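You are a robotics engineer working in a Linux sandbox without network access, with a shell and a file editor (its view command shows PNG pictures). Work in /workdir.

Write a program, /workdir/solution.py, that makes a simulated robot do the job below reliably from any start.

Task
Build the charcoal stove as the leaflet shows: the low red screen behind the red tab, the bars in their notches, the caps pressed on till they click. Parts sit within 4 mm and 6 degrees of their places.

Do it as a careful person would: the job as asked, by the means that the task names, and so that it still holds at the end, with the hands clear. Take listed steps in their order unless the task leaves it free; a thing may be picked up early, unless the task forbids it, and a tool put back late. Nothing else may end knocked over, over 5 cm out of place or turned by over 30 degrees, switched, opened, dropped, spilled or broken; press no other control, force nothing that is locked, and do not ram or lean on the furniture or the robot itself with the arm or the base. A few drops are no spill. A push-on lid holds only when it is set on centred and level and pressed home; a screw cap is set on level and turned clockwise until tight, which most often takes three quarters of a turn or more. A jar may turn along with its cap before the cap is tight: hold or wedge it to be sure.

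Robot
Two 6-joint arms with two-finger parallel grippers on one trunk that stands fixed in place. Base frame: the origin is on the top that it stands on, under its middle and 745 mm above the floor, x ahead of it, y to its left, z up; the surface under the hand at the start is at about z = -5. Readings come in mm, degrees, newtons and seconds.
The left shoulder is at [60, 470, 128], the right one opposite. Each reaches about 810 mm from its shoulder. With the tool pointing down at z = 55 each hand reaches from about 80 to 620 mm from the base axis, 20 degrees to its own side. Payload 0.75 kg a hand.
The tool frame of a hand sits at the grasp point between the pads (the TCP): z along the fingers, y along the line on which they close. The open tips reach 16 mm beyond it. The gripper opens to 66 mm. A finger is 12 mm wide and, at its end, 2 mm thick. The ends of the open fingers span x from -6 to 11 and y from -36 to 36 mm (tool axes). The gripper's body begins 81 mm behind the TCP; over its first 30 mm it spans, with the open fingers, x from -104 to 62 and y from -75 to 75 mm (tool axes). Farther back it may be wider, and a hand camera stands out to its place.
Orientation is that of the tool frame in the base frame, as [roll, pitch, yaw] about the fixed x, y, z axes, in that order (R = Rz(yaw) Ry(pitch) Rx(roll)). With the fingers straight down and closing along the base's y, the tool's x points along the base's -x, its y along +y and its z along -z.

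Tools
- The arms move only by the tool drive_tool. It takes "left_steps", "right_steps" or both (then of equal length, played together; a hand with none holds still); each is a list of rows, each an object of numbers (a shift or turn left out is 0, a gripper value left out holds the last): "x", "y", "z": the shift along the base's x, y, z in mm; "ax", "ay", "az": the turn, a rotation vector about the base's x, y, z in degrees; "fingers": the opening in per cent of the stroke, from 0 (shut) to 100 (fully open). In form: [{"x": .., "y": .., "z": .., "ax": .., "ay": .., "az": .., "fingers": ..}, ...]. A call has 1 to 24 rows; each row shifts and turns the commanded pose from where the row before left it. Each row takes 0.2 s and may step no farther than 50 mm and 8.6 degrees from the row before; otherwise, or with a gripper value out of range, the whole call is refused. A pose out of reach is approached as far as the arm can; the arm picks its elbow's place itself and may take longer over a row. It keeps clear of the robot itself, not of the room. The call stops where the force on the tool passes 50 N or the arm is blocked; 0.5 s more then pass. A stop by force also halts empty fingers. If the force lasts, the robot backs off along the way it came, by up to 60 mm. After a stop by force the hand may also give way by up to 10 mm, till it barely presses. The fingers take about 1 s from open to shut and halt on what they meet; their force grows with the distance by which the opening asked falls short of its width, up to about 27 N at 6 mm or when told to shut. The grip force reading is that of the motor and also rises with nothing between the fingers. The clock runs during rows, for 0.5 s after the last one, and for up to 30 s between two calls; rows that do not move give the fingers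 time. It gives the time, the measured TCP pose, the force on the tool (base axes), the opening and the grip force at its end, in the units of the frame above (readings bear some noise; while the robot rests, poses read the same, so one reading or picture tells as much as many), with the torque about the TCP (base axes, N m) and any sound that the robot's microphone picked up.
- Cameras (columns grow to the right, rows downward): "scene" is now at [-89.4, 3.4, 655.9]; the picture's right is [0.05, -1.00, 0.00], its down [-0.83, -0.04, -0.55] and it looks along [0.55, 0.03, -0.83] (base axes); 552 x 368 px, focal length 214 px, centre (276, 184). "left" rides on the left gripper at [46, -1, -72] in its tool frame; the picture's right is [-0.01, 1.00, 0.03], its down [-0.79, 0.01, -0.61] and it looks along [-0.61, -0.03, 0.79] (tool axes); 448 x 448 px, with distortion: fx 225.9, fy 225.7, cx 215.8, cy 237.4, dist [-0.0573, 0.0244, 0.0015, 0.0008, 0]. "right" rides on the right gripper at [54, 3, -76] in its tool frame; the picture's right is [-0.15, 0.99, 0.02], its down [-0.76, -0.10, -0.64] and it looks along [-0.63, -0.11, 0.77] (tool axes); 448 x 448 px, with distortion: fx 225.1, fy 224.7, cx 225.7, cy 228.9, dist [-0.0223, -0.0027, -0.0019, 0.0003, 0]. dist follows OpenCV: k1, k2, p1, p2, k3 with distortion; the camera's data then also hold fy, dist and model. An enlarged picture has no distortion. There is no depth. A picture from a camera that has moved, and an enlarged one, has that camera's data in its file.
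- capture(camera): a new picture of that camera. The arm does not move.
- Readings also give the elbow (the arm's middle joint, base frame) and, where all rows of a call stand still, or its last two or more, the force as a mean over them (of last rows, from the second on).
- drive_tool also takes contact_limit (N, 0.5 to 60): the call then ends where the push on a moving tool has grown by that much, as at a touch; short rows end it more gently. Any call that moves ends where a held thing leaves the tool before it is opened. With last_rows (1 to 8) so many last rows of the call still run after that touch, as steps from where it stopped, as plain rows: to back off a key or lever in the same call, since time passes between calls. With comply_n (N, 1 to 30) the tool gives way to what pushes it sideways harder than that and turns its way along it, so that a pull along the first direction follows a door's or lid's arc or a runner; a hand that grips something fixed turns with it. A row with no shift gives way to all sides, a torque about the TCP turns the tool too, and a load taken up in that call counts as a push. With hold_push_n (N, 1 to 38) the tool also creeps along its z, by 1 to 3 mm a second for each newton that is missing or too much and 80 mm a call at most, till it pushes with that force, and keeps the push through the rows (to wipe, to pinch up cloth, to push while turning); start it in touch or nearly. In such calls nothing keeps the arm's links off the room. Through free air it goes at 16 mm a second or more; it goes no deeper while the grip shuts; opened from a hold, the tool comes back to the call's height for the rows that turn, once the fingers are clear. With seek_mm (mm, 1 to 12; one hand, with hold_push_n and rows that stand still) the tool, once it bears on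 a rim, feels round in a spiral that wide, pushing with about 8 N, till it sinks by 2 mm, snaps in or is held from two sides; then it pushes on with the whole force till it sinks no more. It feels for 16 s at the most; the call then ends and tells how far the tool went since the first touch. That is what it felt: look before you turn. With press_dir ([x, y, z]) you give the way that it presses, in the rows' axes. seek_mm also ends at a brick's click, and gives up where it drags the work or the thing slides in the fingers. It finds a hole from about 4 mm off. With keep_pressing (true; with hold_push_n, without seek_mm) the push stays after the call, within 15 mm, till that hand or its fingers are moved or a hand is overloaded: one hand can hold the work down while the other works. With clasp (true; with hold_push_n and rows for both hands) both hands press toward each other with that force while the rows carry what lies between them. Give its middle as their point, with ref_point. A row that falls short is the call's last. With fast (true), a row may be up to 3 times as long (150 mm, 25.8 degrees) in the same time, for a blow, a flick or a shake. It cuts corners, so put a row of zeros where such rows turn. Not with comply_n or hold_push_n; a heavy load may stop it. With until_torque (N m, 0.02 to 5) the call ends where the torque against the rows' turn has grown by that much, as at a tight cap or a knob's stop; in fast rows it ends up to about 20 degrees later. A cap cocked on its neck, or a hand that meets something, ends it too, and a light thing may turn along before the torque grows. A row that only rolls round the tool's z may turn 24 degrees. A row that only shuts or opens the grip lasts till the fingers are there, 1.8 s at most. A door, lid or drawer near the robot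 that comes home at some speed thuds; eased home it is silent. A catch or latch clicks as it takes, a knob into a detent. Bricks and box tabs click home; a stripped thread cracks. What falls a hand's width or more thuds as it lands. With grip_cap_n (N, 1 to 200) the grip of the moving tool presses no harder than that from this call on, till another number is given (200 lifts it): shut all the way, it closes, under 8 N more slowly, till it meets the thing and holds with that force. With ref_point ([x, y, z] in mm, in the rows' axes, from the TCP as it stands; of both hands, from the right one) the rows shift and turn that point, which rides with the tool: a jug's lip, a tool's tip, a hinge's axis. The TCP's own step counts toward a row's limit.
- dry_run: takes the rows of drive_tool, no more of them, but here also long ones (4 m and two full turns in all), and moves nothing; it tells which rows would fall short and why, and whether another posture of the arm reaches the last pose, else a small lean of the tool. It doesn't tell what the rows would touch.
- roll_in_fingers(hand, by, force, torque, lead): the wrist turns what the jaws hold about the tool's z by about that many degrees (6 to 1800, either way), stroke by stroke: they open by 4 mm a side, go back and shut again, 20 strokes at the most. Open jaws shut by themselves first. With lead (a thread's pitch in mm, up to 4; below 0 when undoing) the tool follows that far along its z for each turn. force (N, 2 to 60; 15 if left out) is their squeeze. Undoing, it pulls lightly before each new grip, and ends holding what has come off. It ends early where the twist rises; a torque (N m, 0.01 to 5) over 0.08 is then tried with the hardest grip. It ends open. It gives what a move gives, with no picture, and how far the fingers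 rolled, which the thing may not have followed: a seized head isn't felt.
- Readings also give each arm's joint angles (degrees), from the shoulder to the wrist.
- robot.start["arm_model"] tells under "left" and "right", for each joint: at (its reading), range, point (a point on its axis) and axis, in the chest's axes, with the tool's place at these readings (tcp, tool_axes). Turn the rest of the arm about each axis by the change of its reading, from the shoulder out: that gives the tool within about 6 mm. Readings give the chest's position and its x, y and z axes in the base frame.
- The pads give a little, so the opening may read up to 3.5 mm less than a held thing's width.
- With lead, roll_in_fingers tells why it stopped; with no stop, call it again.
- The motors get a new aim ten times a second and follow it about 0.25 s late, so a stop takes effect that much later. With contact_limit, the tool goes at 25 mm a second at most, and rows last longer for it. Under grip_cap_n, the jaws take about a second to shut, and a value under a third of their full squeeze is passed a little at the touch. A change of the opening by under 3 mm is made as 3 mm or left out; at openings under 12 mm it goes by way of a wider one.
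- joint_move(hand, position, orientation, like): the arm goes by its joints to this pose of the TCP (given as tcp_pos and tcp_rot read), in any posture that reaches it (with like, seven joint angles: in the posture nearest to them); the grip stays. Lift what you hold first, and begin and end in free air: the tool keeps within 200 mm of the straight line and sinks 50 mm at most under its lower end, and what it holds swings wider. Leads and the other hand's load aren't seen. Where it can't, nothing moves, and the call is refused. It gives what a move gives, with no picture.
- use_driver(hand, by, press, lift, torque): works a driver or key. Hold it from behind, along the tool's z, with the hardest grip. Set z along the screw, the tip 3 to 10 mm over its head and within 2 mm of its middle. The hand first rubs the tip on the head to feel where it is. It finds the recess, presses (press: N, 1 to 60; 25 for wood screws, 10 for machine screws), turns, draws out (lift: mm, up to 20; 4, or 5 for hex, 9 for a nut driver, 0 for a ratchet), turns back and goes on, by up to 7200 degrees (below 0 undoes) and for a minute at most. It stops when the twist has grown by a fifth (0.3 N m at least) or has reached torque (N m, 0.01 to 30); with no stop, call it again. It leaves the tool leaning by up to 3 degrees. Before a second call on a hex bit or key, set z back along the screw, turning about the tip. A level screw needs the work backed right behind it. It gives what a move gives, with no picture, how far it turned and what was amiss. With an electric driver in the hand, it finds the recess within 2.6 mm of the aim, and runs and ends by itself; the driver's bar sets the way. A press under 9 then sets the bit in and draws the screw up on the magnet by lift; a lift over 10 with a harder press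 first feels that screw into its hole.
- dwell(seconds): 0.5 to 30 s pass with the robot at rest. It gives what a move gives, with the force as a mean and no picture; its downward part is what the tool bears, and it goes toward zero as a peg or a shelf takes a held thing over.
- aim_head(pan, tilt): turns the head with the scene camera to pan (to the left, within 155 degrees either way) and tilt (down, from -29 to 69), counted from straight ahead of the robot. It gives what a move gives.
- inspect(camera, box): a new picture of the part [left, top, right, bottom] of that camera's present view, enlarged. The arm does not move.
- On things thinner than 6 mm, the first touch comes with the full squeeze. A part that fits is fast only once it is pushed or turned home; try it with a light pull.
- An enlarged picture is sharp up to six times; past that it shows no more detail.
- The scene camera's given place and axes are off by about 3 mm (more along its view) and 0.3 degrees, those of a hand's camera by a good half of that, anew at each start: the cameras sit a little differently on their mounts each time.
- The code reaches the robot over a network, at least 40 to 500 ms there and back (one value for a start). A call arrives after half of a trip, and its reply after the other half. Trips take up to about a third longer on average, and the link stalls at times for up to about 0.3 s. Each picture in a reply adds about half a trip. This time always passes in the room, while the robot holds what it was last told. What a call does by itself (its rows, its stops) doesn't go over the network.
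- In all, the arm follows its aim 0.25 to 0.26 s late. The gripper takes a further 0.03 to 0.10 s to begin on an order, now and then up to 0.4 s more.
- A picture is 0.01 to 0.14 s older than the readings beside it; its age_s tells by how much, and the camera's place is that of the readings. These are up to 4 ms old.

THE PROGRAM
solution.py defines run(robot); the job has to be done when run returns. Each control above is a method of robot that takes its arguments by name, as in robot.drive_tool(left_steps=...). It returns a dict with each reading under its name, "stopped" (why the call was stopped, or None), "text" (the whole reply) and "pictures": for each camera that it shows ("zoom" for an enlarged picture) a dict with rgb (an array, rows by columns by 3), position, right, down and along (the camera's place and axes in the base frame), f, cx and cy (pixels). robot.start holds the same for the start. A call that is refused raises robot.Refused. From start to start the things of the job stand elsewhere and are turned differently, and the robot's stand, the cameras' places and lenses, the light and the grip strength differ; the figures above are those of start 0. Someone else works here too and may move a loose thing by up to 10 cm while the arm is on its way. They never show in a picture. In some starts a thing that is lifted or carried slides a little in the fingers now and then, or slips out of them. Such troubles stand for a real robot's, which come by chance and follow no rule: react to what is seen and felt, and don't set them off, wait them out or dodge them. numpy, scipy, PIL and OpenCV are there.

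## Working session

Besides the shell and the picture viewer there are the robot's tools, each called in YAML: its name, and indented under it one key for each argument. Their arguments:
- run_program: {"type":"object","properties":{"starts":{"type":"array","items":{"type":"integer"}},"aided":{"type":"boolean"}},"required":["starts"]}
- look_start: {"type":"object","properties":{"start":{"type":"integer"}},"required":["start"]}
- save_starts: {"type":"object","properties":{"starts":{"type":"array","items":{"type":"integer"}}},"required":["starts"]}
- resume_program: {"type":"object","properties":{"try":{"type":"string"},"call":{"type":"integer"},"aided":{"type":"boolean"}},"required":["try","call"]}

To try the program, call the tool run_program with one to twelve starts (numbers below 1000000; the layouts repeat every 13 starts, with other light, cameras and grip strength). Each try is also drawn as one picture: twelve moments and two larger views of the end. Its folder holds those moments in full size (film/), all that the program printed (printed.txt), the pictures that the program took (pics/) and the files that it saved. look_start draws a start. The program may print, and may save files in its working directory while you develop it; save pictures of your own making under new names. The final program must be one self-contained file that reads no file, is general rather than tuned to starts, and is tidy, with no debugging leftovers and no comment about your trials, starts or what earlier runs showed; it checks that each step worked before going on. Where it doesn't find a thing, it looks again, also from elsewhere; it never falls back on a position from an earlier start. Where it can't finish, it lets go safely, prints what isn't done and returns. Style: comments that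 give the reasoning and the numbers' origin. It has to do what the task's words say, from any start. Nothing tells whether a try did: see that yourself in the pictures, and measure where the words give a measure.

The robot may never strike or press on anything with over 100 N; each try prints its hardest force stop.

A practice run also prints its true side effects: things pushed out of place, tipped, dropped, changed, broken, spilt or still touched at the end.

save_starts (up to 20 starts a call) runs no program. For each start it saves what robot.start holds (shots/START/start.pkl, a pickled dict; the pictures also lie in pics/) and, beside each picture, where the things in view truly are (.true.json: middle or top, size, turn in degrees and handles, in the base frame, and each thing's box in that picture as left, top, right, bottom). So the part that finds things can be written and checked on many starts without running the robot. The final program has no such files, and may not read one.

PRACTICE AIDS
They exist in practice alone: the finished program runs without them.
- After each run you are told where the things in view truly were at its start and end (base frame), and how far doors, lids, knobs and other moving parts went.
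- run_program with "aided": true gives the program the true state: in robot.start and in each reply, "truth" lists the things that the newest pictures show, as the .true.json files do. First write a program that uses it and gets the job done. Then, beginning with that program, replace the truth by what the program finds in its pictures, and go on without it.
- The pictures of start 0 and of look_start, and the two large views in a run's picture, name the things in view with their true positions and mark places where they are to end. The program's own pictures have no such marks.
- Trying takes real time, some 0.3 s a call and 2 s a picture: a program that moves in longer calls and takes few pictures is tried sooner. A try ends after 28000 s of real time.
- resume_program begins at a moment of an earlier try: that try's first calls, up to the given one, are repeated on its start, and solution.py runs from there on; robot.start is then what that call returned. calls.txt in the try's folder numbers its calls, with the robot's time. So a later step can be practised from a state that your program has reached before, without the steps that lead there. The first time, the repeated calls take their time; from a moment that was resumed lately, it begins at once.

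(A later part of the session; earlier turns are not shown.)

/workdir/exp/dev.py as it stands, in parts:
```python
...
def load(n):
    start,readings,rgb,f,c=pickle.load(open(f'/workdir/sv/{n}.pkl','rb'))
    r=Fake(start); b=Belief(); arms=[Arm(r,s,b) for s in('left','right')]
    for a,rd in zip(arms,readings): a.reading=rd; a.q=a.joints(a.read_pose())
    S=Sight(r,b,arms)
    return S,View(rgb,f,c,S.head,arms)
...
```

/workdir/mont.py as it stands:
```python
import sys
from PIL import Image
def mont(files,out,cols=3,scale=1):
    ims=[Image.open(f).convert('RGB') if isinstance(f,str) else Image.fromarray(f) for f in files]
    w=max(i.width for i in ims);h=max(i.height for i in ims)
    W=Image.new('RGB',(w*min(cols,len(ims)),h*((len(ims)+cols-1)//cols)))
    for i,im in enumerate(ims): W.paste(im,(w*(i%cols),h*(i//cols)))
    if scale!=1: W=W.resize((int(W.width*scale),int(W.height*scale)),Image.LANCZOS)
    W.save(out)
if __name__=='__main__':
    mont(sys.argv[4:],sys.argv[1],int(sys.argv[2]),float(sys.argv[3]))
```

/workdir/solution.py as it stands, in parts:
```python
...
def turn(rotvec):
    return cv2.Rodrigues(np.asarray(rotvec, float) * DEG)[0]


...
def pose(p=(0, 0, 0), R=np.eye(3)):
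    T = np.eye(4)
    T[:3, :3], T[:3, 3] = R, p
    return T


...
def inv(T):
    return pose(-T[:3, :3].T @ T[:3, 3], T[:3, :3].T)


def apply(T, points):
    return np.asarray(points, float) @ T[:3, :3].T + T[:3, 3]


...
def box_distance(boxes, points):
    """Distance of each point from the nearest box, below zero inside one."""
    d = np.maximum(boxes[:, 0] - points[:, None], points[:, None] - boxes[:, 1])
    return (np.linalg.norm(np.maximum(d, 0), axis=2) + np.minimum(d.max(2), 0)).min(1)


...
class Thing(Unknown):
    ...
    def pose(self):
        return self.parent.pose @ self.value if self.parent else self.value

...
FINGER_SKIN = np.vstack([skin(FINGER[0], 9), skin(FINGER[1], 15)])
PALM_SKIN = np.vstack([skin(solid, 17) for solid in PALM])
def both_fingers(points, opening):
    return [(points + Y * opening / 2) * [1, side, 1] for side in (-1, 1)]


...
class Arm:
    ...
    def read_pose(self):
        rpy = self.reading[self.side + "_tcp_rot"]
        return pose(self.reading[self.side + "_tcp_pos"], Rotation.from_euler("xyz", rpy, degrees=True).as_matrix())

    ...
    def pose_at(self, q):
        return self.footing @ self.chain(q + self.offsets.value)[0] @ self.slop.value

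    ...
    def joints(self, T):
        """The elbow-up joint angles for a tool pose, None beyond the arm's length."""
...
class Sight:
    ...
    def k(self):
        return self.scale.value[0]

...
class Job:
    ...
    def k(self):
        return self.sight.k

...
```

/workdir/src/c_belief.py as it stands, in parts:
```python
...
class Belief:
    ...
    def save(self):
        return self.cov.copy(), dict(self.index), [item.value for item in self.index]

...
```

View /workdir/runs/022_start0/film.png

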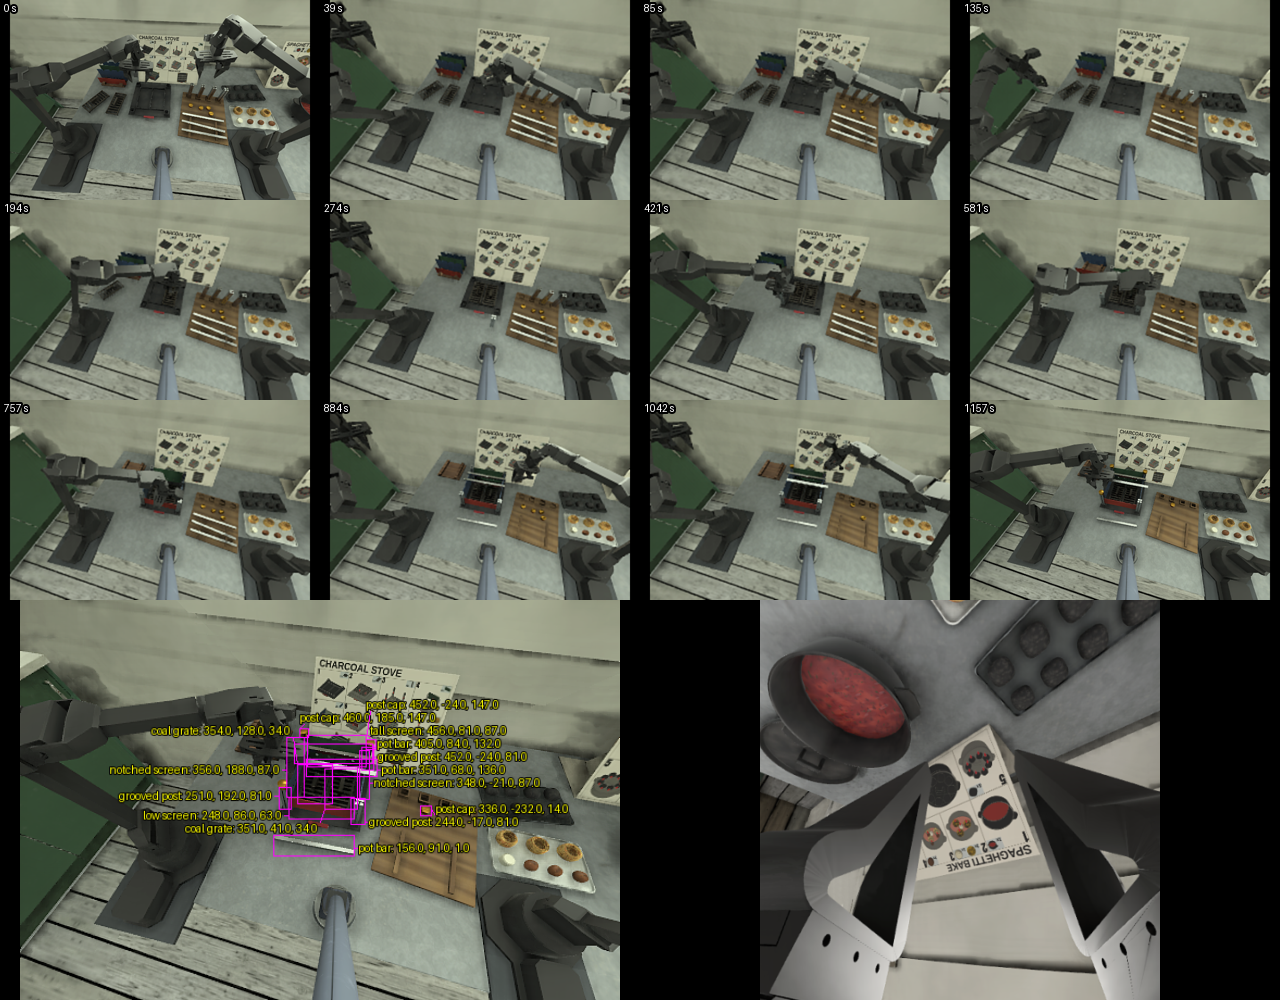

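```bash
cd /workdir && ls runs/022_start0 | head -50; grep -n -E "plan|TROUBLE|placed|refound|STOP" runs/022_start0/log.txt | cut -c1-170
```

```text
calls.txt
dbg
film
film.png
log.txt
moves.pkl
pics
printed.txt
record.pkl
solution.py
state_prep.pkl
state_s0.pkl
state_s1.pkl
state_s10.pkl
state_s10w.pkl
state_s11.pkl
state_s13.pkl
state_s13w.pkl
state_s14.pkl
state_s15.pkl
state_s15w.pkl
state_s2.pkl
state_s2w.pkl
state_s3.pkl
state_s4.pkl
state_s4w.pkl
state_s5.pkl
state_s6.pkl
state_s7.pkl
state_s8.pkl
state_s9.pkl
survey345.jpg
survey363.jpg
survey527.jpg
54:[63] plan right grate -> right grate left [303. 310. -5.] [0 0 29] -12 0.23
78:[83] placed 0.94 [0.1 -1.1 -0.3 0.3 -1.5 0.3]
80:[83] plan left grate -> left grate left [315. 451. -5.] [0 0 29] 0 0.0
112:[112] placed 0.96 [0.7 0. -0.1 0.7 -0. 0.1]
114:[112] plan back left post -> way station right [381. -165. 6.] [0 0 70] 0 0.0
136:[132] placed 0.93 [0.3 -0.1 -1.4 0.2 -0.2 -1.4]
138:[132] plan back left post -> back left post left [150. -0. -6.] [0 0 70] 0 0.01
165:[158] placed 0.94 [0.9 0.3 -0.9 0.6 0. -0.9]
167:[158] plan back right post -> back right post right [351. -357. 5.] [0 0 70] -30 2.91
195:[183] placed 0.98 [-0.2 -0.6 -0.4 0.1 -0.3 -0.5]
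197:[183] plan front left post -> way station right [361. -293. 5.] [0 0 70] 0 0.0
219:[204] placed 0.92 [-0. 0.3 -1.1 0. 0.3 -1.2]
221:[204] plan front left post -> front left post left [150. 0. -6.] [0 0 70] 0 0.0
247:[229] placed 0.98 [0.5 0.1 -1.3 0.3 0.3 -1.1]
249:[229] plan front right post -> front right post right [371. -230. 5.] [0 0 70] 0 0.02
276:[254] placed 0.96 [0.4 -0.1 -1.5 0.4 -0.2 -1.4]
278:[254] plan back tall screen -> back tall screen left [554. 370. 7.] [0. 0. 73.] 30 1.25
309:[283] placed 0.8 [-0.6 -0.7 0.7 -0.6 -1.1 0.7]
311:[283] plan right notched screen -> right notched screen left [512. 373. 7.] [20. 0. 73.] 38 3.93
369:[331] placed 0.7 [-0.7 4.3 2.2 -0.7 4.6 -1.8]
370:[331] TROUBLE the right notched screen does not sit right
373:[345] refound [350.7 -32.7 5.]
374:[345] plan right notched screen -> right notched screen right [351. -33. 5.] [20. 0. 73.] 22 4.65
378:[349] TROUBLE the notched screen is not where it was
381:[363] refound [324.8 5.8 5.]
382:[363] plan right notched screen -> right notched screen right [325. 6. 5.] [0. 0. 84.] 22 4.1
408:[387] placed 0.86 [-0.1 -0.9 1. -0.1 -0.7 -0.6]
410:[387] plan left notched screen -> left notched screen left [594. 367. 7.] [0. 0. 73.] 12 1.4
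437:[412] placed 0.85 [-0.4 -1.6 0.7 -0.4 -1.5 0.7]
439:[412] plan front low screen -> front low screen left [471. 376. 7.] [0. 0. 28.] 0 0.07
468:[438] placed 0.99 [0.2 1. 0.8 0.2 0.8 0.9]
470:[438] plan back bar -> way station right [219. -232. 13.] [0. 0. 7.1] -22 1.38
493:[461] placed 0.93 [0.4 -1.3 -1. 0.3 0.9 -0.9]
495:[461] plan back bar -> back bar right [121. -222. 13.] [20. 0. 7.9] 38 5.98
520:[484] placed 0.98 [0.4 -1.8 -1.6 0.3 -0.1 -1.7]
522:[484] plan middle bar -> middle bar right [165. -224. 14.] [0. 0. 7.9] 38 3.55
548:[509] placed 0.95 [1.7 -0.1 -1.8 1.8 -0.1 -1.3]
550:[509] TROUBLE no bar is within reach
551:[509] plan back left cap -> way station right [307. -172. 5.] [0 0 8] -22 2.6
555:[513] TROUBLE the cap is not where it was
558:[527] refound [335.8 -237.2 -5.4]
559:[527] plan back left cap -> way station right [290. -235. 5.] [0 0 8] -22 2.61
590:[555] placed 0.97 [0. 2.6 0.3 0. 2.6 0.3]
592:[555] plan back left cap -> back left cap left [90. 123. -5.] [0 0 8] 0 0.03
631:[588] placed 0.99 [0.1 -0.5 -0.4 0.1 -0.5 -0.3]
633:[588] plan back right cap -> back right cap right [292. -282. 5.] [0 0 8] -30 2.17
681:[627] placed 0.98 [-0.1 -0.2 -0.5 -0.2 -0.3 -0.3]
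683:[627] plan front left cap -> way station right [252. -290. 5.] [0 0 8] -22 2.67
714:[655] placed 0.98 [-0.3 0.9 0. -0.3 0.8 0.1]
716:[655] plan front left cap -> front left cap left [90. 121. -5.] [0 0 8] 0 0.0
756:[689] placed 0.99 [-0.2 -0.7 -0.1 -0.2 -0.7 0.3]
758:[689] TROUBLE no cap is within reach
```

```bash
cd /workdir && sed -n 522,562p runs/022_start0/log.txt | cut -c1-170; grep -E "fit#" runs/022_start0/log.txt | awk '$1>"[509]"' | cut -c1-90 | grep scene | head -40
```

```text
[484] plan middle bar -> middle bar right [165. -224. 14.] [0. 0. 7.9] 38 3.55
[484] time 832.1 832.26 57.85
[486] mv r n=22 [-232.6 -252.4 -117.1] err [-0.1 -0.4 -0.4] [-0.2 -0.2 0.1] F [1. 2. 4.] w 26.3
[488] fit#111 bar right q=1.00 zz=0.1
[488] seen [0.6 0.1 0. -0. -0. 0.]
[490] mv r n=3 [1.4 1.6 -11.8] err [-0. -0.5 -0.] [0. 0.2 0.1] F [1. 1. 5.] w 27.0
[491] mv r n=3 [0. 0.6 -16.3] err [-0.3 -0. 0.2] [-0.2 -0. -0.] F [0. 1. 4.] w 27.0
[492] grip 12.2 12.52 26.5 [-0.6 0.3 1. 0.2 -0. -0.]
[493] mv rT n=3 [0. 0. 18.] err [0.3 0.6 -2.2] [0.3 0.2 0.4] F [1. 1. -10.] w 12.2
[495] mv r n=22 [178.7 293.8 124.2] err [0.3 1.4 -1.] [0.5 0.1 0.4] F [-1. -1. 1.] w 12.2
[497] fit#112 bar right+scene q=0.93 zz=3.9
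[497] fit#113 base+notched screen+notched screen right+scene q=0.82 zz=2.8
[497] inhand [0.1 0.1 0.3 1.7 -0. 1.1] [0.4 0.2 0.4 0.7 0.1 0.2]
[498] mv r n=2 [-0.1 -1.4 -8.3] err [2.7 0.2 -0.5] [0.4 0.1 -0.2] F [-3. -3. -0.] w 12.2
[499] mv r n=1 [-2.7 -0.2 0.5] err [-1.5 0.8 -1.8] [-0.1 0.2 0.3] F [7. 10. -5.] w 12.2
[500] mv r n=1 [1.5 -0.8 1.8] err [1.1 -0.8 -0.3] [0. -0.1 -0.2] F [12. 16. -1.] w 12.2
[501] mv rT n=6 [-1.1 0.7 -17.7] err [0.7 0.9 1.] [-0. 0. 0.1] F [1. 0. 2.] w 12.2
[503] fit#114 bar right+scene q=0.95 zz=0.5
[503] fit#115 base+notched screen+notched screen right+scene q=0.82 zz=2.3
[503] inhand [0.2 0.1 0. -0. -0. -0.1] [0.4 0.1 0.4 0.4 0.1 0.2]
[503] probe [0.8 -0.3 -8.2 0.8 -0.5 -8.1]
[504] mv rT n=1 [-0.5 -0.8 -4.2] err [0.2 1.3 2.8] [0.2 -0. 0.1] F [1. 1. 3.] w 12.2
[504] home 4 [1.3 0. -0.8 1.3 -0.3 -1.5] [1.2, 1.2, 2.8]
[505] mv rT n=1 [-0.2 -1.3 -0.8] err [0.2 1.6 2.2] [0.3 -0.2 0.] F [8. 13. -5.] w 12.2
[507] mv r n=4 [-0.7 -23.7 30.4] err [-0.5 2.3 0.9] [0.3 -0.1 0.2] F [10. 13. 0.] w 26.3
[509] fit#116 bar right+scene q=0.95 zz=8.2
[509] placed 0.95 [1.7 -0.1 -1.8 1.8 -0.1 -1.3]
[509] CHECKPOINT s11
[509] TROUBLE no bar is within reach
[509] plan back left cap -> way station right [307. -172. 5.] [0 0 8] -22 2.6
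[509] time 870.6 878.69 66.52
[511] mv r n=27 [-27.9 -245.7 -123.3] err [-0.5 1. 1.8] [-0. -0.5 -0.1] F [0. 1. 4.] w 26.3
[513] fit#117 cap right q=0.08 zz=4.9 FAIL
[513] TROUBLE the cap is not where it was
[515] mv r n=5 [8.9 -16.4 46.4] err [0.4 0.1 -2.6] [-0.3 -0.2 -0.2] F [3. 2. -5.] w 66.1
[517] mv r n=19 [-39.3 -437.3 227.2] err [0.6 5.3 -1.5] [-0.1 0.2 0.2] F [2. -1. -1.] w 66.1
[527] refound [335.8 -237.2 -5.4]
[527] plan back left cap -> way station right [290. -235. 5.] [0 0 8] -22 2.61
[527] time 900.8 907.67 74.33
[529] mv r n=19 [12.5 385.1 -270.8] err [1.5 1.5 -1.4] [0.3 -0. -0.1] F [-2. -0. 1.] w 66.1
[530] fit#118 cap right q=1.00 zz=2.0
[73] fit#19 grate left+scene q=0.90 zz=0.6
[73] fit#20 base left+scene q=0.95 zz=1.5
[77] fit#21 grate left+scene q=0.96 zz=2.2
[77] fit#22 base left+scene q=0.91 zz=3.0
[83] fit#23 grate left+scene q=0.94 zz=1.9
[98] fit#25 grate left+scene q=0.91 zz=1.5
[98] fit#26 base left+scene q=0.93 zz=3.6
[543] fit#119 cap right+scene q=0.92 zz=0.1
[555] fit#120 cap right+scene q=0.97 zz=9.5
[573] fit#122 cap left+scene q=0.97 zz=2.2
[573] fit#123 base+post+tall screen+notched screen left+scene q=0.93 zz=5.2
[578] fit#124 cap left+scene q=0.98 zz=0.0
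[578] fit#125 base+post+tall screen+notched screen left+scene q=0.90 zz=1.4
[588] fit#126 cap left+scene q=0.99 zz=0.9
[602] fit#128 cap right+scene q=0.88 zz=0.0
[602] fit#129 base+post+tall screen+notched screen right+scene q=0.90 zz=15.0
[608] fit#130 cap right+scene q=0.82 zz=0.1
[608] fit#131 base+post+tall screen+notched screen right+scene q=0.39 zz=3.9 FAIL
[617] fit#132 cap right+scene q=0.82 zz=0.1
[617] fit#133 base+post+tall screen+notched screen right+scene q=0.87 zz=7.3
[627] fit#134 cap right+scene q=0.98 zz=1.4
[641] fit#136 cap right+scene q=0.88 zz=0.4
[655] fit#137 cap right+scene q=0.98 zz=1.0
[673] fit#139 cap left+scene q=0.98 zz=0.6
[673] fit#140 base+post+notched screen left+scene q=0.95 zz=4.0
[679] fit#141 cap left+scene q=0.99 zz=0.2
[679] fit#142 base+post+notched screen left+scene q=0.81 zz=2.3
[689] fit#143 cap left+scene q=0.99 zz=1.6
```

View /workdir/runs/022_start0/survey527.jpg

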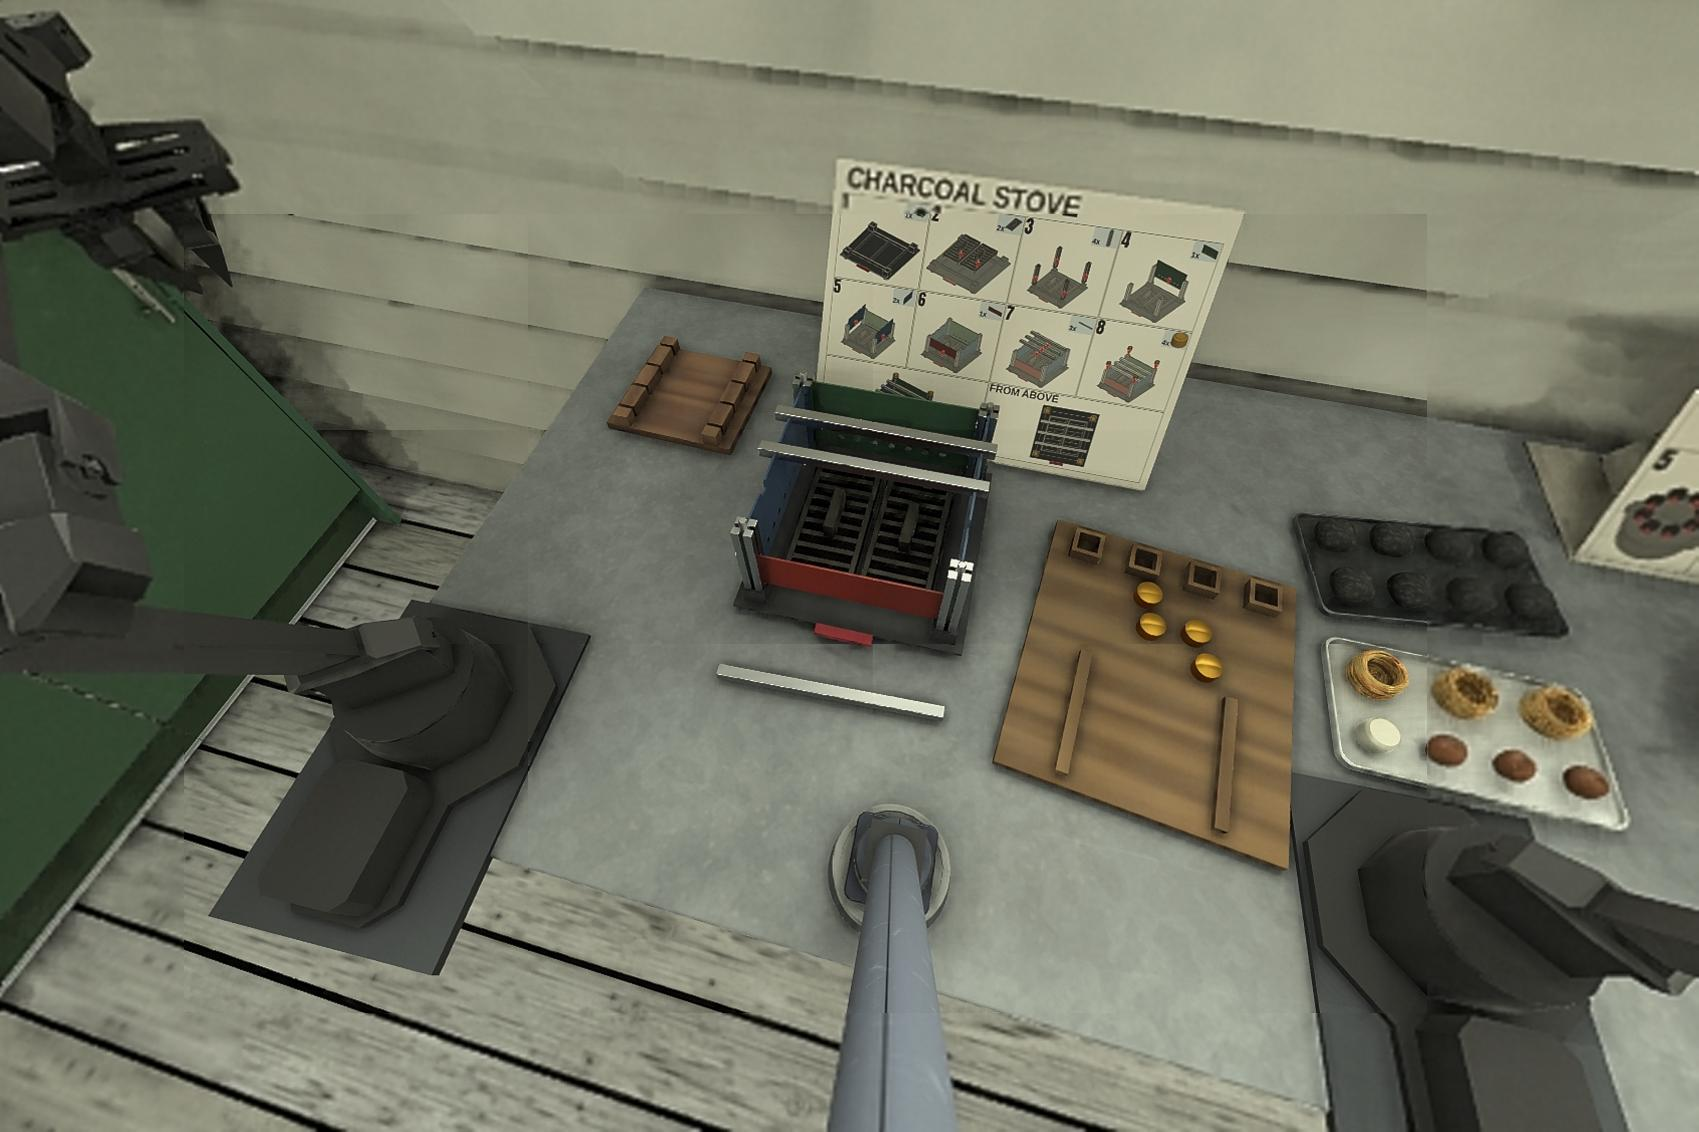

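```bash
cd /workdir && python3 mont.py /tmp/m.png 2 0.75 runs/022_start0/dbg/{123,126,129,131,133,134,140,143}.jpg; sed -n 592,682p runs/022_start0/log.txt | cut -c1-150 | grep -v fit#
```

```text
[555] plan back left cap -> back left cap left [90. 123. -5.] [0 0 8] 0 0.03
[555] time 949.5 954.11 77.2
[557] mv r n=30 [187.1 -749.6 290.] err [2.6 3.8 -4.4] [0.2 0.5 0.1] F [6. -4. 8.] w 43.4
[559] mv l n=30 [-188.3 -514.9 -276.5] err [1.8 -4.3 -1.5] [-0.1 0.9 0.6] F [0. -1. 4.] w 20.5
[561] seen [-0.2 0.2 0. 0. -0.1 -0.]
[563] mv l n=3 [-1.5 3.6 -10.6] err [0.8 -1.8 -1.1] [0. 0.5 0.3] F [-0. -0. 4.] w 43.0
[564] mv l n=1 [-0.8 1.8 1.1] err [0.3 -0.4 -1.3] [0.4 -0. -0.1] F [1. -6. -5.] w 43.0
[565] mv l n=3 [-0.3 0.4 -19.] err [-0.5 -1.1 0.3] [0.2 0. -0.] F [1. -2. 4.] w 43.0
[566] mv l n=1 [0.5 1.1 -0.3] err [1.1 0.5 -1.] [0.2 0.2 0.3] F [1. -9. -3.] w 43.0
[567] mv l n=1 [-1.1 -0.5 1.] err [-0.4 -1.1 0.6] [-0.3 -0. -0.1] F [2. -7. -4.] w 43.0
[568] mv l n=1 [0.4 1.1 -0.6] err [0.1 0.9 0.3] [0.3 -0. -0.1] F [-1. 7. 0.] w 43.0
[569] grip 25.9 27.12 26.7 [0.1 1.4 0.3 -0.2 0.3 -0.4]
[570] mv lT n=3 [-0. 0. 18.] err [0.6 -0.5 -0.7] [0.1 0.1 -0.] F [-1. 1. -8.] w 25.9
[571] mv l n=23 [361.5 60.9 152.5] err [-1.2 0.6 1.6] [-0.2 0. 0.1] F [14. -11. 3.] w 25.9
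[573] inhand [-0.1 0.1 -1. -0.5 3.2 0.1] [0.1 0.1 0.4 0.4 0.4 1.]
[574] mv l n=4 [1.5 -0.4 -9.3] err [-1.5 0.3 4.7] [-0.5 -0.1 0.1] F [-7. 5. -2.] w 25.9
[575] mv l n=1 [1.5 -0.3 -4.7] err [-1. -0.6 0.1] [-0.1 0.1 -0.1] F [-10. 7. -3.] w 25.9
[576] mv lT n=7 [1. 0.6 -18.1] err [0.6 -0.4 1.2] [-0.3 -0.3 -0.3] F [9. -6. 14.] w 25.9
[578] inhand [0. 0. -0.1 -0.1 -0.1 0.] [0.1 0.1 0.4 0.3 0.3 0.9]
[578] probe [0.8 -0.5 -7.7 0.9 -0.4 -8.]
[579] mv lT n=1 [-0.8 0.3 -4.5] err [1.2 -1.2 4.4] [-0.5 -0.6 -0.1] F [1. 0. 11.] w 25.9
[579] home 4 [1.4 -1.4 0.6 1.4 -1.3 0.1] [0.6, 0.3, 11.4]
[580] TEXT ['heard: snap']
[580] mv lT n=2 [-1.2 1.2 -12.4] err [0.8 -1.2 11.] [-0.7 -1. -0.1] F [4. -2. 18.] w 25.9
[580] home 12 [1.2 -1.4 -0.6 1.3 -1.4 -1.3] [3.6, -1.6, 18.3] eard: snap
[581] mv lT n=2 [-0.8 1.2 -19.] err [1.3 -1.9 18.7] [-1.1 -1.6 -0.1] F [5. -3. 28.] w 26.1
[581] home 20 [1.9 -2.2 -0.7 2. -2.2 -1.9] [4.6, -3.1, 27.9]
[582] mv lT n=2 [-1.3 1.9 -26.7] err [2.3 -2.6 26.] [-1.6 -2.4 -0.2] F [6. -3. 36.] w 26.1
[582] home 28 [3.2 -3. -1.1 3.3 -3. -2.9] [6.2, -2.6, 35.5]
[583] mv lT n=2 [-2.3 2.6 -34.] err [4.7 -2.8 33.6] [-2.2 -3.2 -0.1] F [8. -3. 42.] w 26.5
[583] home 36 [5.9 -3.4 -1.1 6. -3.4 -3.5] [7.5, -3.0, 42.3]
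[584] mv lT n=4 [-4.7 2.8 0.4] err [-0.3 -1. 11.6] [-1. -1.4 -0.4] F [-10. 6. -8.] w 25.9
[586] mv l n=4 [0. 0. 34.4] err [-1.3 0.8 2.1] [-0.2 -0.1 -0.1] F [-1. 0. -5.] w 43.0
[588] placed 0.99 [0.1 -0.5 -0.4 0.1 -0.5 -0.3]
[588] CHECKPOINT s13
[588] plan back right cap -> back right cap right [292. -282. 5.] [0 0 8] -30 2.17
[588] time 1004.8 1020.4 79.44
[589] mv l n=20 [-169.1 455.3 122.9] err [-2.7 -1. -3.1] [0.5 0.3 -0.2] F [7. 4. 5.] w 43.0
[591] mv r n=19 [21.8 339.4 -268.7] err [1.9 2.2 -0.9] [0.9 -0.3 -0.4] F [1. -0. 4.] w 43.4
[593] seen [0.2 -0. 0.5 0.1 0.1 0.]
[595] mv r n=3 [-7. 1.8 -11.2] err [1. 1.2 0.5] [0.7 0.1 -0.3] F [2. -0. 3.] w 43.0
[596] mv r n=3 [-8.9 5.4 -18.2] err [0.8 1. 0.] [0.4 -0.1 0.] F [2. -0. 5.] w 43.0
[597] mv r n=1 [-0.8 -1. -0.1] err [0. 0.3 0.1] [0.1 0.2 -0.1] F [2. 2. -4.] w 43.0
[598] grip 26.5 27.12 26.7 [-0.5 -0.2 0.5 -0.1 -0.1 0.3]
[599] mv rT n=3 [0. 0. 18.] err [0.4 0.5 -1.8] [0. 0.1 0.] F [0. 1. -7.] w 26.5
[600] mv r n=20 [146.1 255.9 143.5] err [1.3 0.7 3.7] [-0.2 -0.2 0.1] F [8. 7. 3.] w 26.5
[602] inhand [-0.5 -0. 0.4 -0. 0.2 -0.] [0.3 0.3 0.3 0.4 0.4 1.]
[603] mv r n=3 [-0.8 -0.6 -13.3] err [2.9 -1. 8.2] [-0.1 -0.5 -0.] F [5. 4. 3.] w 26.5
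[604] mv r n=2 [-2.9 1. -8.2] err [0.1 1.4 3.8] [0.2 -0.1 -0.] F [7. 8. 2.] w 26.5
[605] mv r n=1 [-0.1 -1.4 -3.8] err [0.4 0.5 1.2] [0.1 -0.1 0.] F [4. 4. 2.] w 26.5
[606] mv rT n=7 [-0.4 -0.5 -19.2] err [3.8 2.8 10.1] [1.3 -1. -0.4] F [4. 4. 14.] w 26.5
[608] inhand [0.1 0. -0.1 -0.1 -0.3 0.1] [0.3 0.2 0.3 0.3 0.3 1.]
[608] probe [4.2 3.5 1.1 4.1 3.3 1.2]
[609] mv r n=6 [0. -0. 16.] err [2.3 -0.1 0.5] [-0.1 -0.3 -0.3] F [1. -0. -3.] w 26.5
[610] mv r n=3 [-6.2 -2.9 -8.5] err [0.5 1.8 0.6] [0.2 -0. 0.1] F [7. 7. 0.] w 26.5
[611] mv r n=1 [-0.5 -1.8 -0.5] err [2.4 -0.4 -0.6] [-0.1 -0. -0.2] F [5. 6. -2.] w 26.5
[612] mv r n=1 [-2.4 0.3 0.6] err [-1.1 0.6 -3.9] [-0.4 0.3 -0.2] F [11. 11. 2.] w 26.5
[613] mv r n=1 [1.1 -0.6 3.9] err [1.2 0.3 -1.] [-0. 0. -0.2] F [-1. 0. -6.] w 26.5
[614] mv r n=1 [-1.2 -0.3 1.] err [-0.8 0.6 -4.2] [-0.3 0.2 0.] F [11. 11. 0.] w 26.5
[615] mv rT n=5 [0.8 -0.6 -13.8] err [0.3 -0.7 1.7] [0. -0.1 -0.1] F [-1. -2. 4.] w 26.5
[617] inhand [-0.2 -0. 0.4 -0.1 0.2 0.1] [0.3 0.2 0.3 0.3 0.3 1.]
[617] probe [-0.1 -1.2 -7.8 -0.1 -1.2 -7.8]
[618] mv rT n=1 [0.3 1.3 -4.5] err [1.2 0.7 5.] [0.6 -0.5 0.] F [-2. -1. 4.] w 26.5
[618] home 4 [1.3 1. 1.1 1.3 1. 1.1] [-1.7, -1.1, 3.7]
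[619] mv rT n=2 [-1.2 -0.7 -13.] err [3. 1.1 12.4] [1.1 -0.7 -0.2] F [2. 3. 14.] w 26.5
[619] home 12 [3.3 1.6 0.6 3.2 1.5 0.5] [2.5, 2.7, 13.6]
[620] mv rT n=2 [-3. -1.1 -20.4] err [5.1 1.5 20.] [1.8 -1.3 -0.4] F [2. 2. 18.] w 26.5
[620] home 20 [5.6 2.4 0.2 5.4 2.2 0.2] [2.4, 1.9, 18.1]
[621] mv rT n=2 [-5.1 -1.5 -28.] err [5.7 1.9 27.7] [2.5 -1.9 -0.6] F [-0. -0. 22.] w 26.5
[621] home 28 [6.2 2.8 0.1 6.4 3. 0.1] [-0.3, -0.4, 21.8]
[622] TEXT ['heard: snap']
[622] mv rT n=2 [-5.7 -1.9 -35.7] err [6.3 2.6 34.2] [3.2 -2.1 -0.8] F [-1. -2. 27.] w 26.5
[622] home 36 [7. 3.8 -1.3 7. 3.9 -1.4] [-1.4, -1.7, 27.2] eard: snap
[623] mv rT n=4 [-6.3 -2.6 -0.2] err [1.7 -2.4 8.8] [0.7 -0.7 -0.1] F [-6. -7. -6.] w 26.5
[625] mv r n=4 [-9.6 -15.5 31.9] err [1. -0.3 -2.7] [-0.2 0.4 -0.2] F [9. 9. -1.] w 43.6
[627] placed 0.98 [-0.1 -0.2 -0.5 -0.2 -0.3 -0.3]
[627] CHECKPOINT s14
```

View /tmp/m.png

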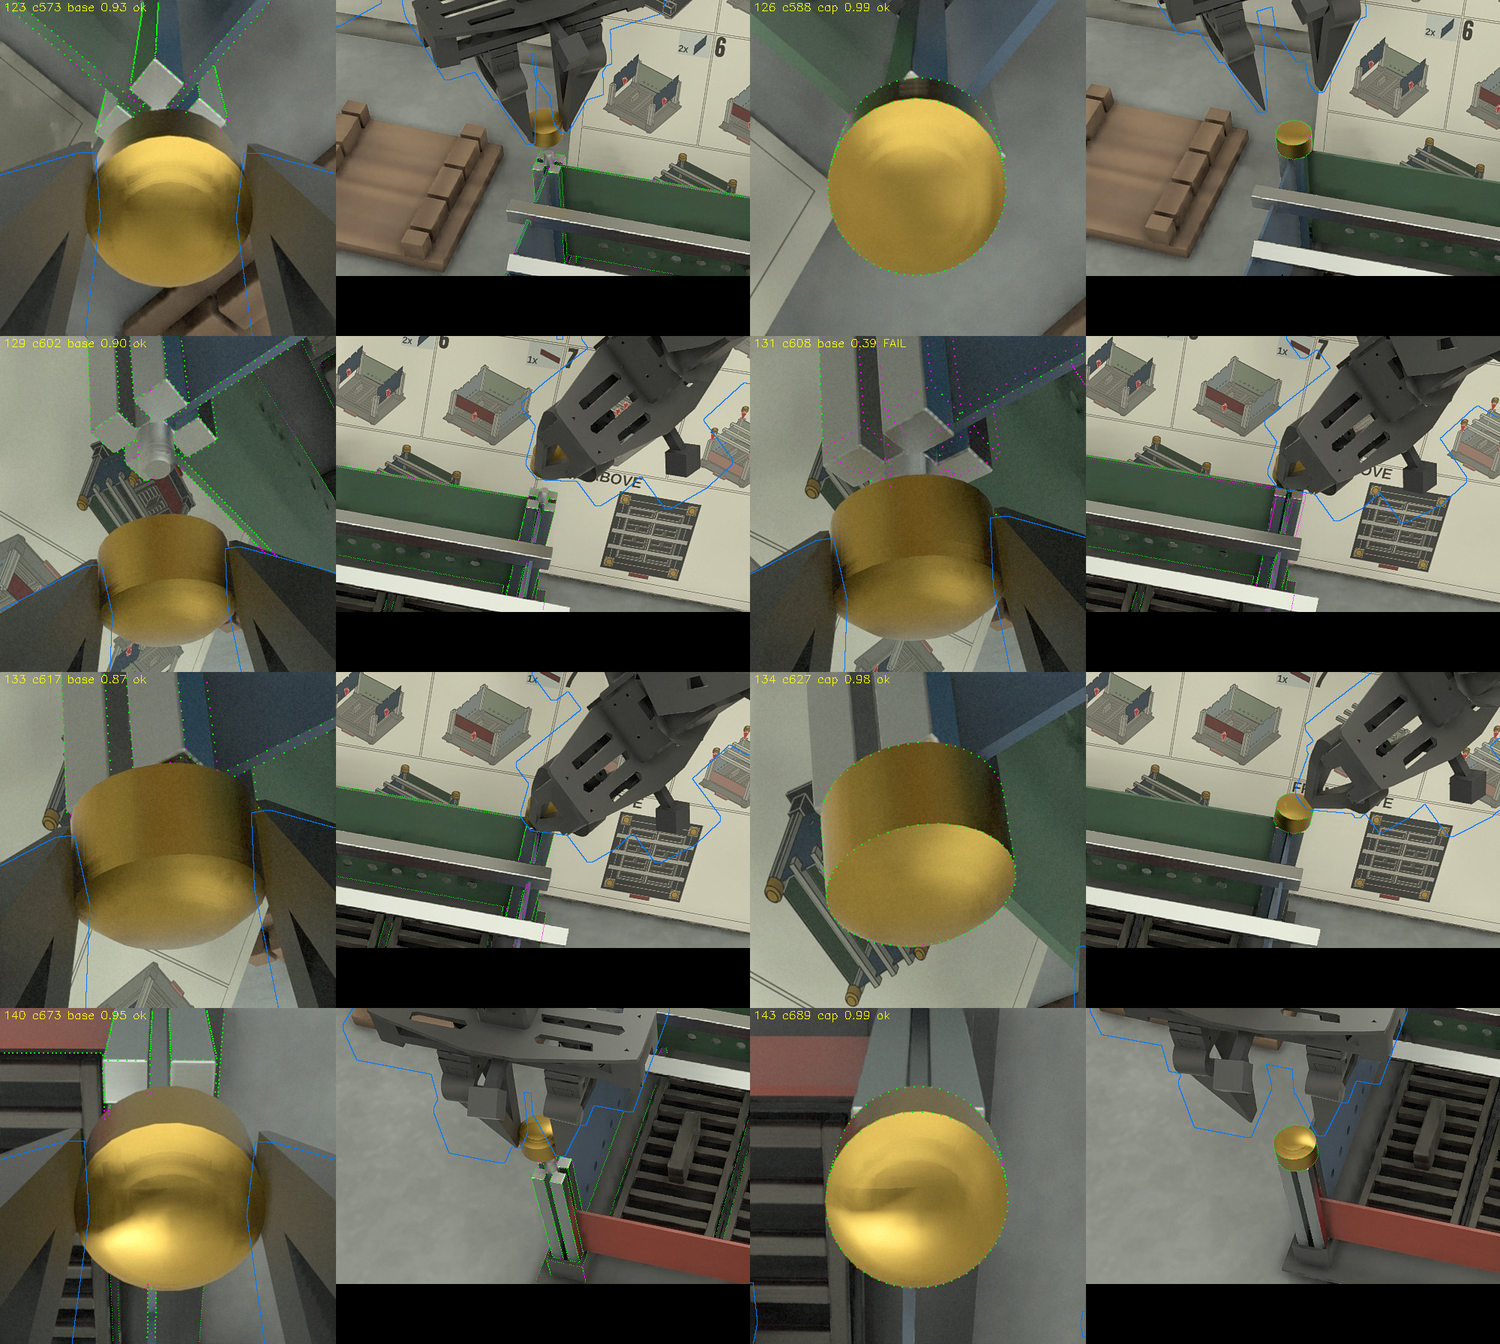

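```bash
cd /workdir && ls runs/022_start0/film runs/022_start0/pics | head -30; tail -5 runs/022_start0/printed.txt; sed -n 586,603p runs/022_start0/calls.txt | cut -c1-200
cat > exp/t20.py <<'E'
import sys,types,pickle
src=open('/workdir/runs/022_start0/solution.py').read()
m=types.ModuleType('<run_path>'); sys.modules['<run_path>']=m; m.__dict__['__name__']='<run_path>'
exec(compile(src,'s','exec'),m.__dict__); globals().update({k:v for k,v in m.__dict__.items() if not k.startswith('__')})
job,calls,n,_=pickle.load(open('/workdir/runs/022_start0/state_s13.pkl','rb'))
moves={c:(k,r) for c,k,r in pickle.load(open('/workdir/runs/022_start0/moves.pkl','rb'))}
bar=job.seats[11].part
for c,arm in ((589,job.arms[0]),(591,job.arms[1]),(600,job.arms[1])):
    prev=max(i for i in moves if i<c); arm.reading=moves[prev][1]; T=arm.read_pose()
    out=[]
    for row in moves[c][0][arm.side+'_steps']:
        T=pose(T[:3,3]+[row.get(a,0) for a in 'xyz'],turn([row.get('a'+a,0) for a in 'xyz'])@T[:3,:3])
        q=arm.joints(T); P=arm.pose_at(q)
        pts=apply(P,np.vstack(both_fingers(FINGER_SKIN,arm.opening)+[PALM_SKIN]))
        out.append(box_distance(bar.shape.bulk*job.k,apply(inv(bar.pose),pts)).min())
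    print(c,np.round(out))
E
python3 exp/t20.py
```

```text
runs/022_start0/film:
00_0s.png
01_39s.png
02_85s.png
03_135s.png
04_194s.png
05_274s.png
06_421s.png
07_581s.png
08_757s.png
09_884s.png
10_1042s.png
11_1157s.png

runs/022_start0/pics:
000_left.json
000_left.png
000_right.json
000_right.png
000_scene.json
000_scene.png
002_scene.json
002_scene.png
006_zoom.json
006_zoom.png
007_zoom.json
007_zoom.png
009_zoom.json
009_zoom.png
010_zoom.json
586 1004.8 s drive_tool
587 1004.9 s inspect
588 1005.1 s inspect
589 1010.8 s drive_tool
590 1016.3 s drive_tool
591 1018.3 s drive_tool
592 1019.7 s drive_tool
593 1019.9 s inspect
594 1021.2 s drive_tool
595 1022.6 s drive_tool
596 1024.0 s drive_tool
597 1025.0 s drive_tool
598 1026.4 s drive_tool
599 1027.8 s drive_tool
600 1032.7 s drive_tool
601 1032.8 s inspect
602 1033.0 s inspect
603 1034.8 s drive_tool
589 [ 96. 106. 126. 158. 188. 215. 242. 267. 292. 316. 339. 358. 373. 387. 396. 403. 407. 410. 412. 413. 413.]
591 [238. 230. 225. 218. 212. 212. 212.]
600 [199. 200. 193. 180. 158. 139. 129. 124. 120. 112.  97.  89.  89.  89.  91.  96.  89.  91.  86.  85.  85.]
```

```bash
cd /workdir && ls runs/022_start0/pics/*.png | awk -F/ '{print $NF}' | tr '\n' ' ' | tail -c 700; python3 mont.py /tmp/m.png 3 1.0 runs/022_start0/pics/{588,602,627,673,689}_zoom.png runs/022_start0/film/11_1157s.png
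```

```text
7_zoom.png 532_zoom.png 533_zoom.png 538_zoom.png 546_zoom.png 547_zoom.png 552_zoom.png 553_zoom.png 558_zoom.png 559_zoom.png 564_zoom.png 569_zoom.png 570_zoom.png 571_zoom.png 572_zoom.png 573_zoom.png 574_zoom.png 575_zoom.png 576_zoom.png 577_zoom.png 578_zoom.png 581_zoom.png 594_zoom.png 595_zoom.png 606_zoom.png 607_zoom.png 613_zoom.png 625_zoom.png 626_zoom.png 630_zoom.png 631_zoom.png 640_zoom.png 641_zoom.png 646_zoom.png 654_zoom.png 655_zoom.png 660_zoom.png 661_zoom.png 670_zoom.png 671_zoom.png 680_zoom.png 681_zoom.png 684_zoom.png 694_zoom.png 695_zoom.png 709_zoom.png 710_zoom.png 716_zoom.png 727_zoom.png 728_zoom.png 733_zoom.png 734_zoom.png 744_zoom.png 745_zoom.png Traceback (most recent call last):
  File "/workdir/mont.py", line 11, in <module>
    mont(sys.argv[4:],sys.argv[1],int(sys.argv[2]),float(sys.argv[3]))
    ~~~~^^^^^^^^^^^^^^^^^^^^^^^^^^^^^^^^^^^^^^^^^^^^^^^^^^^^^^^^^^^^^^
  File "/workdir/mont.py", line 4, in mont
    ims=[Image.open(f).convert('RGB') if isinstance(f,str) else Image.fromarray(f) for f in files]
         ~~~~~~~~~~^^^
    fp = builtins.open(filename, "rb")
FileNotFoundError: [Errno 2] No such file or directory: 'runs/022_start0/pics/588_zoom.png'
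```

View /tmp/m.png

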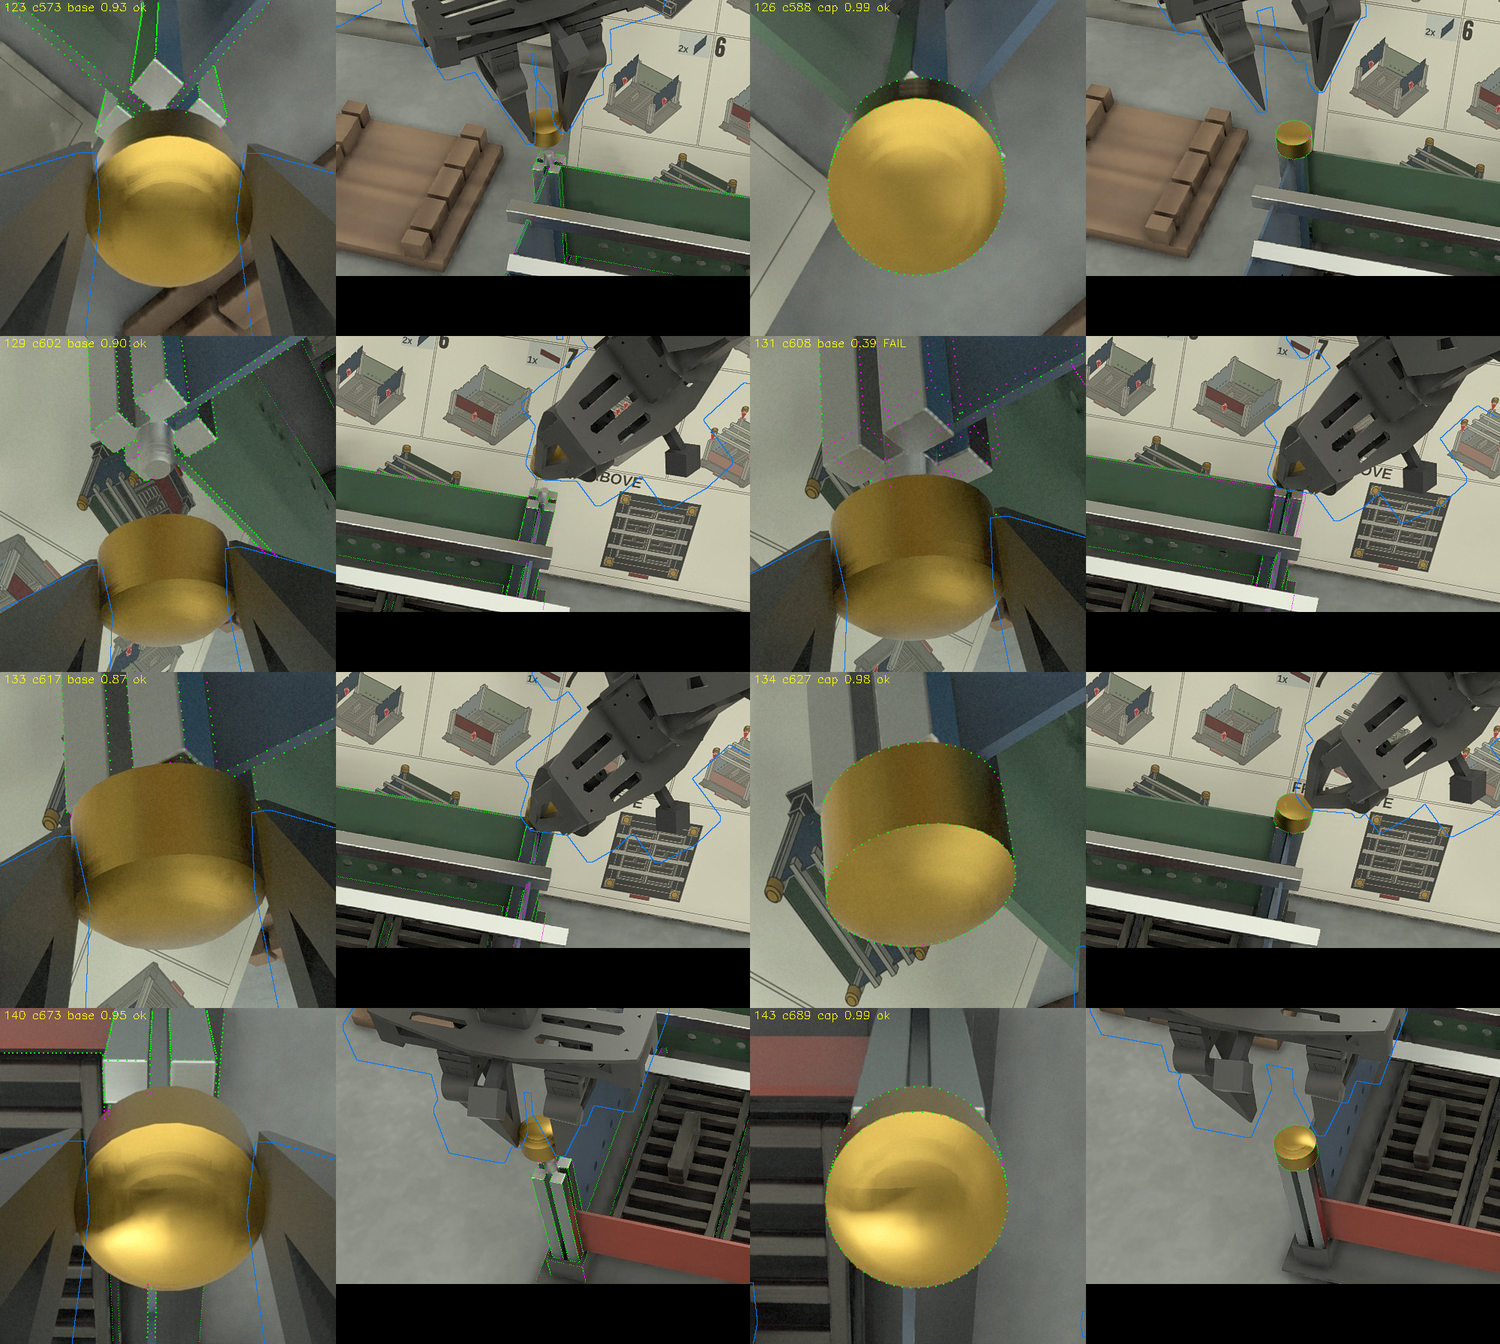

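```bash
cd /workdir && python3 -c "
from PIL import Image
im=Image.open('runs/022_start0/film/11_1157s.png'); print(im.size); w,h=im.size
im.crop((int(w*.40),int(h*.25),int(w*.62),int(h*.60))).resize((552,552*2//3*1),Image.BICUBIC).save('/tmp/e.png')"; python3 mont.py /tmp/m.png 2 0.9 runs/022_start0/pics/{641,655,745}_zoom.png /tmp/e.png
```

```text
(640, 400)
```

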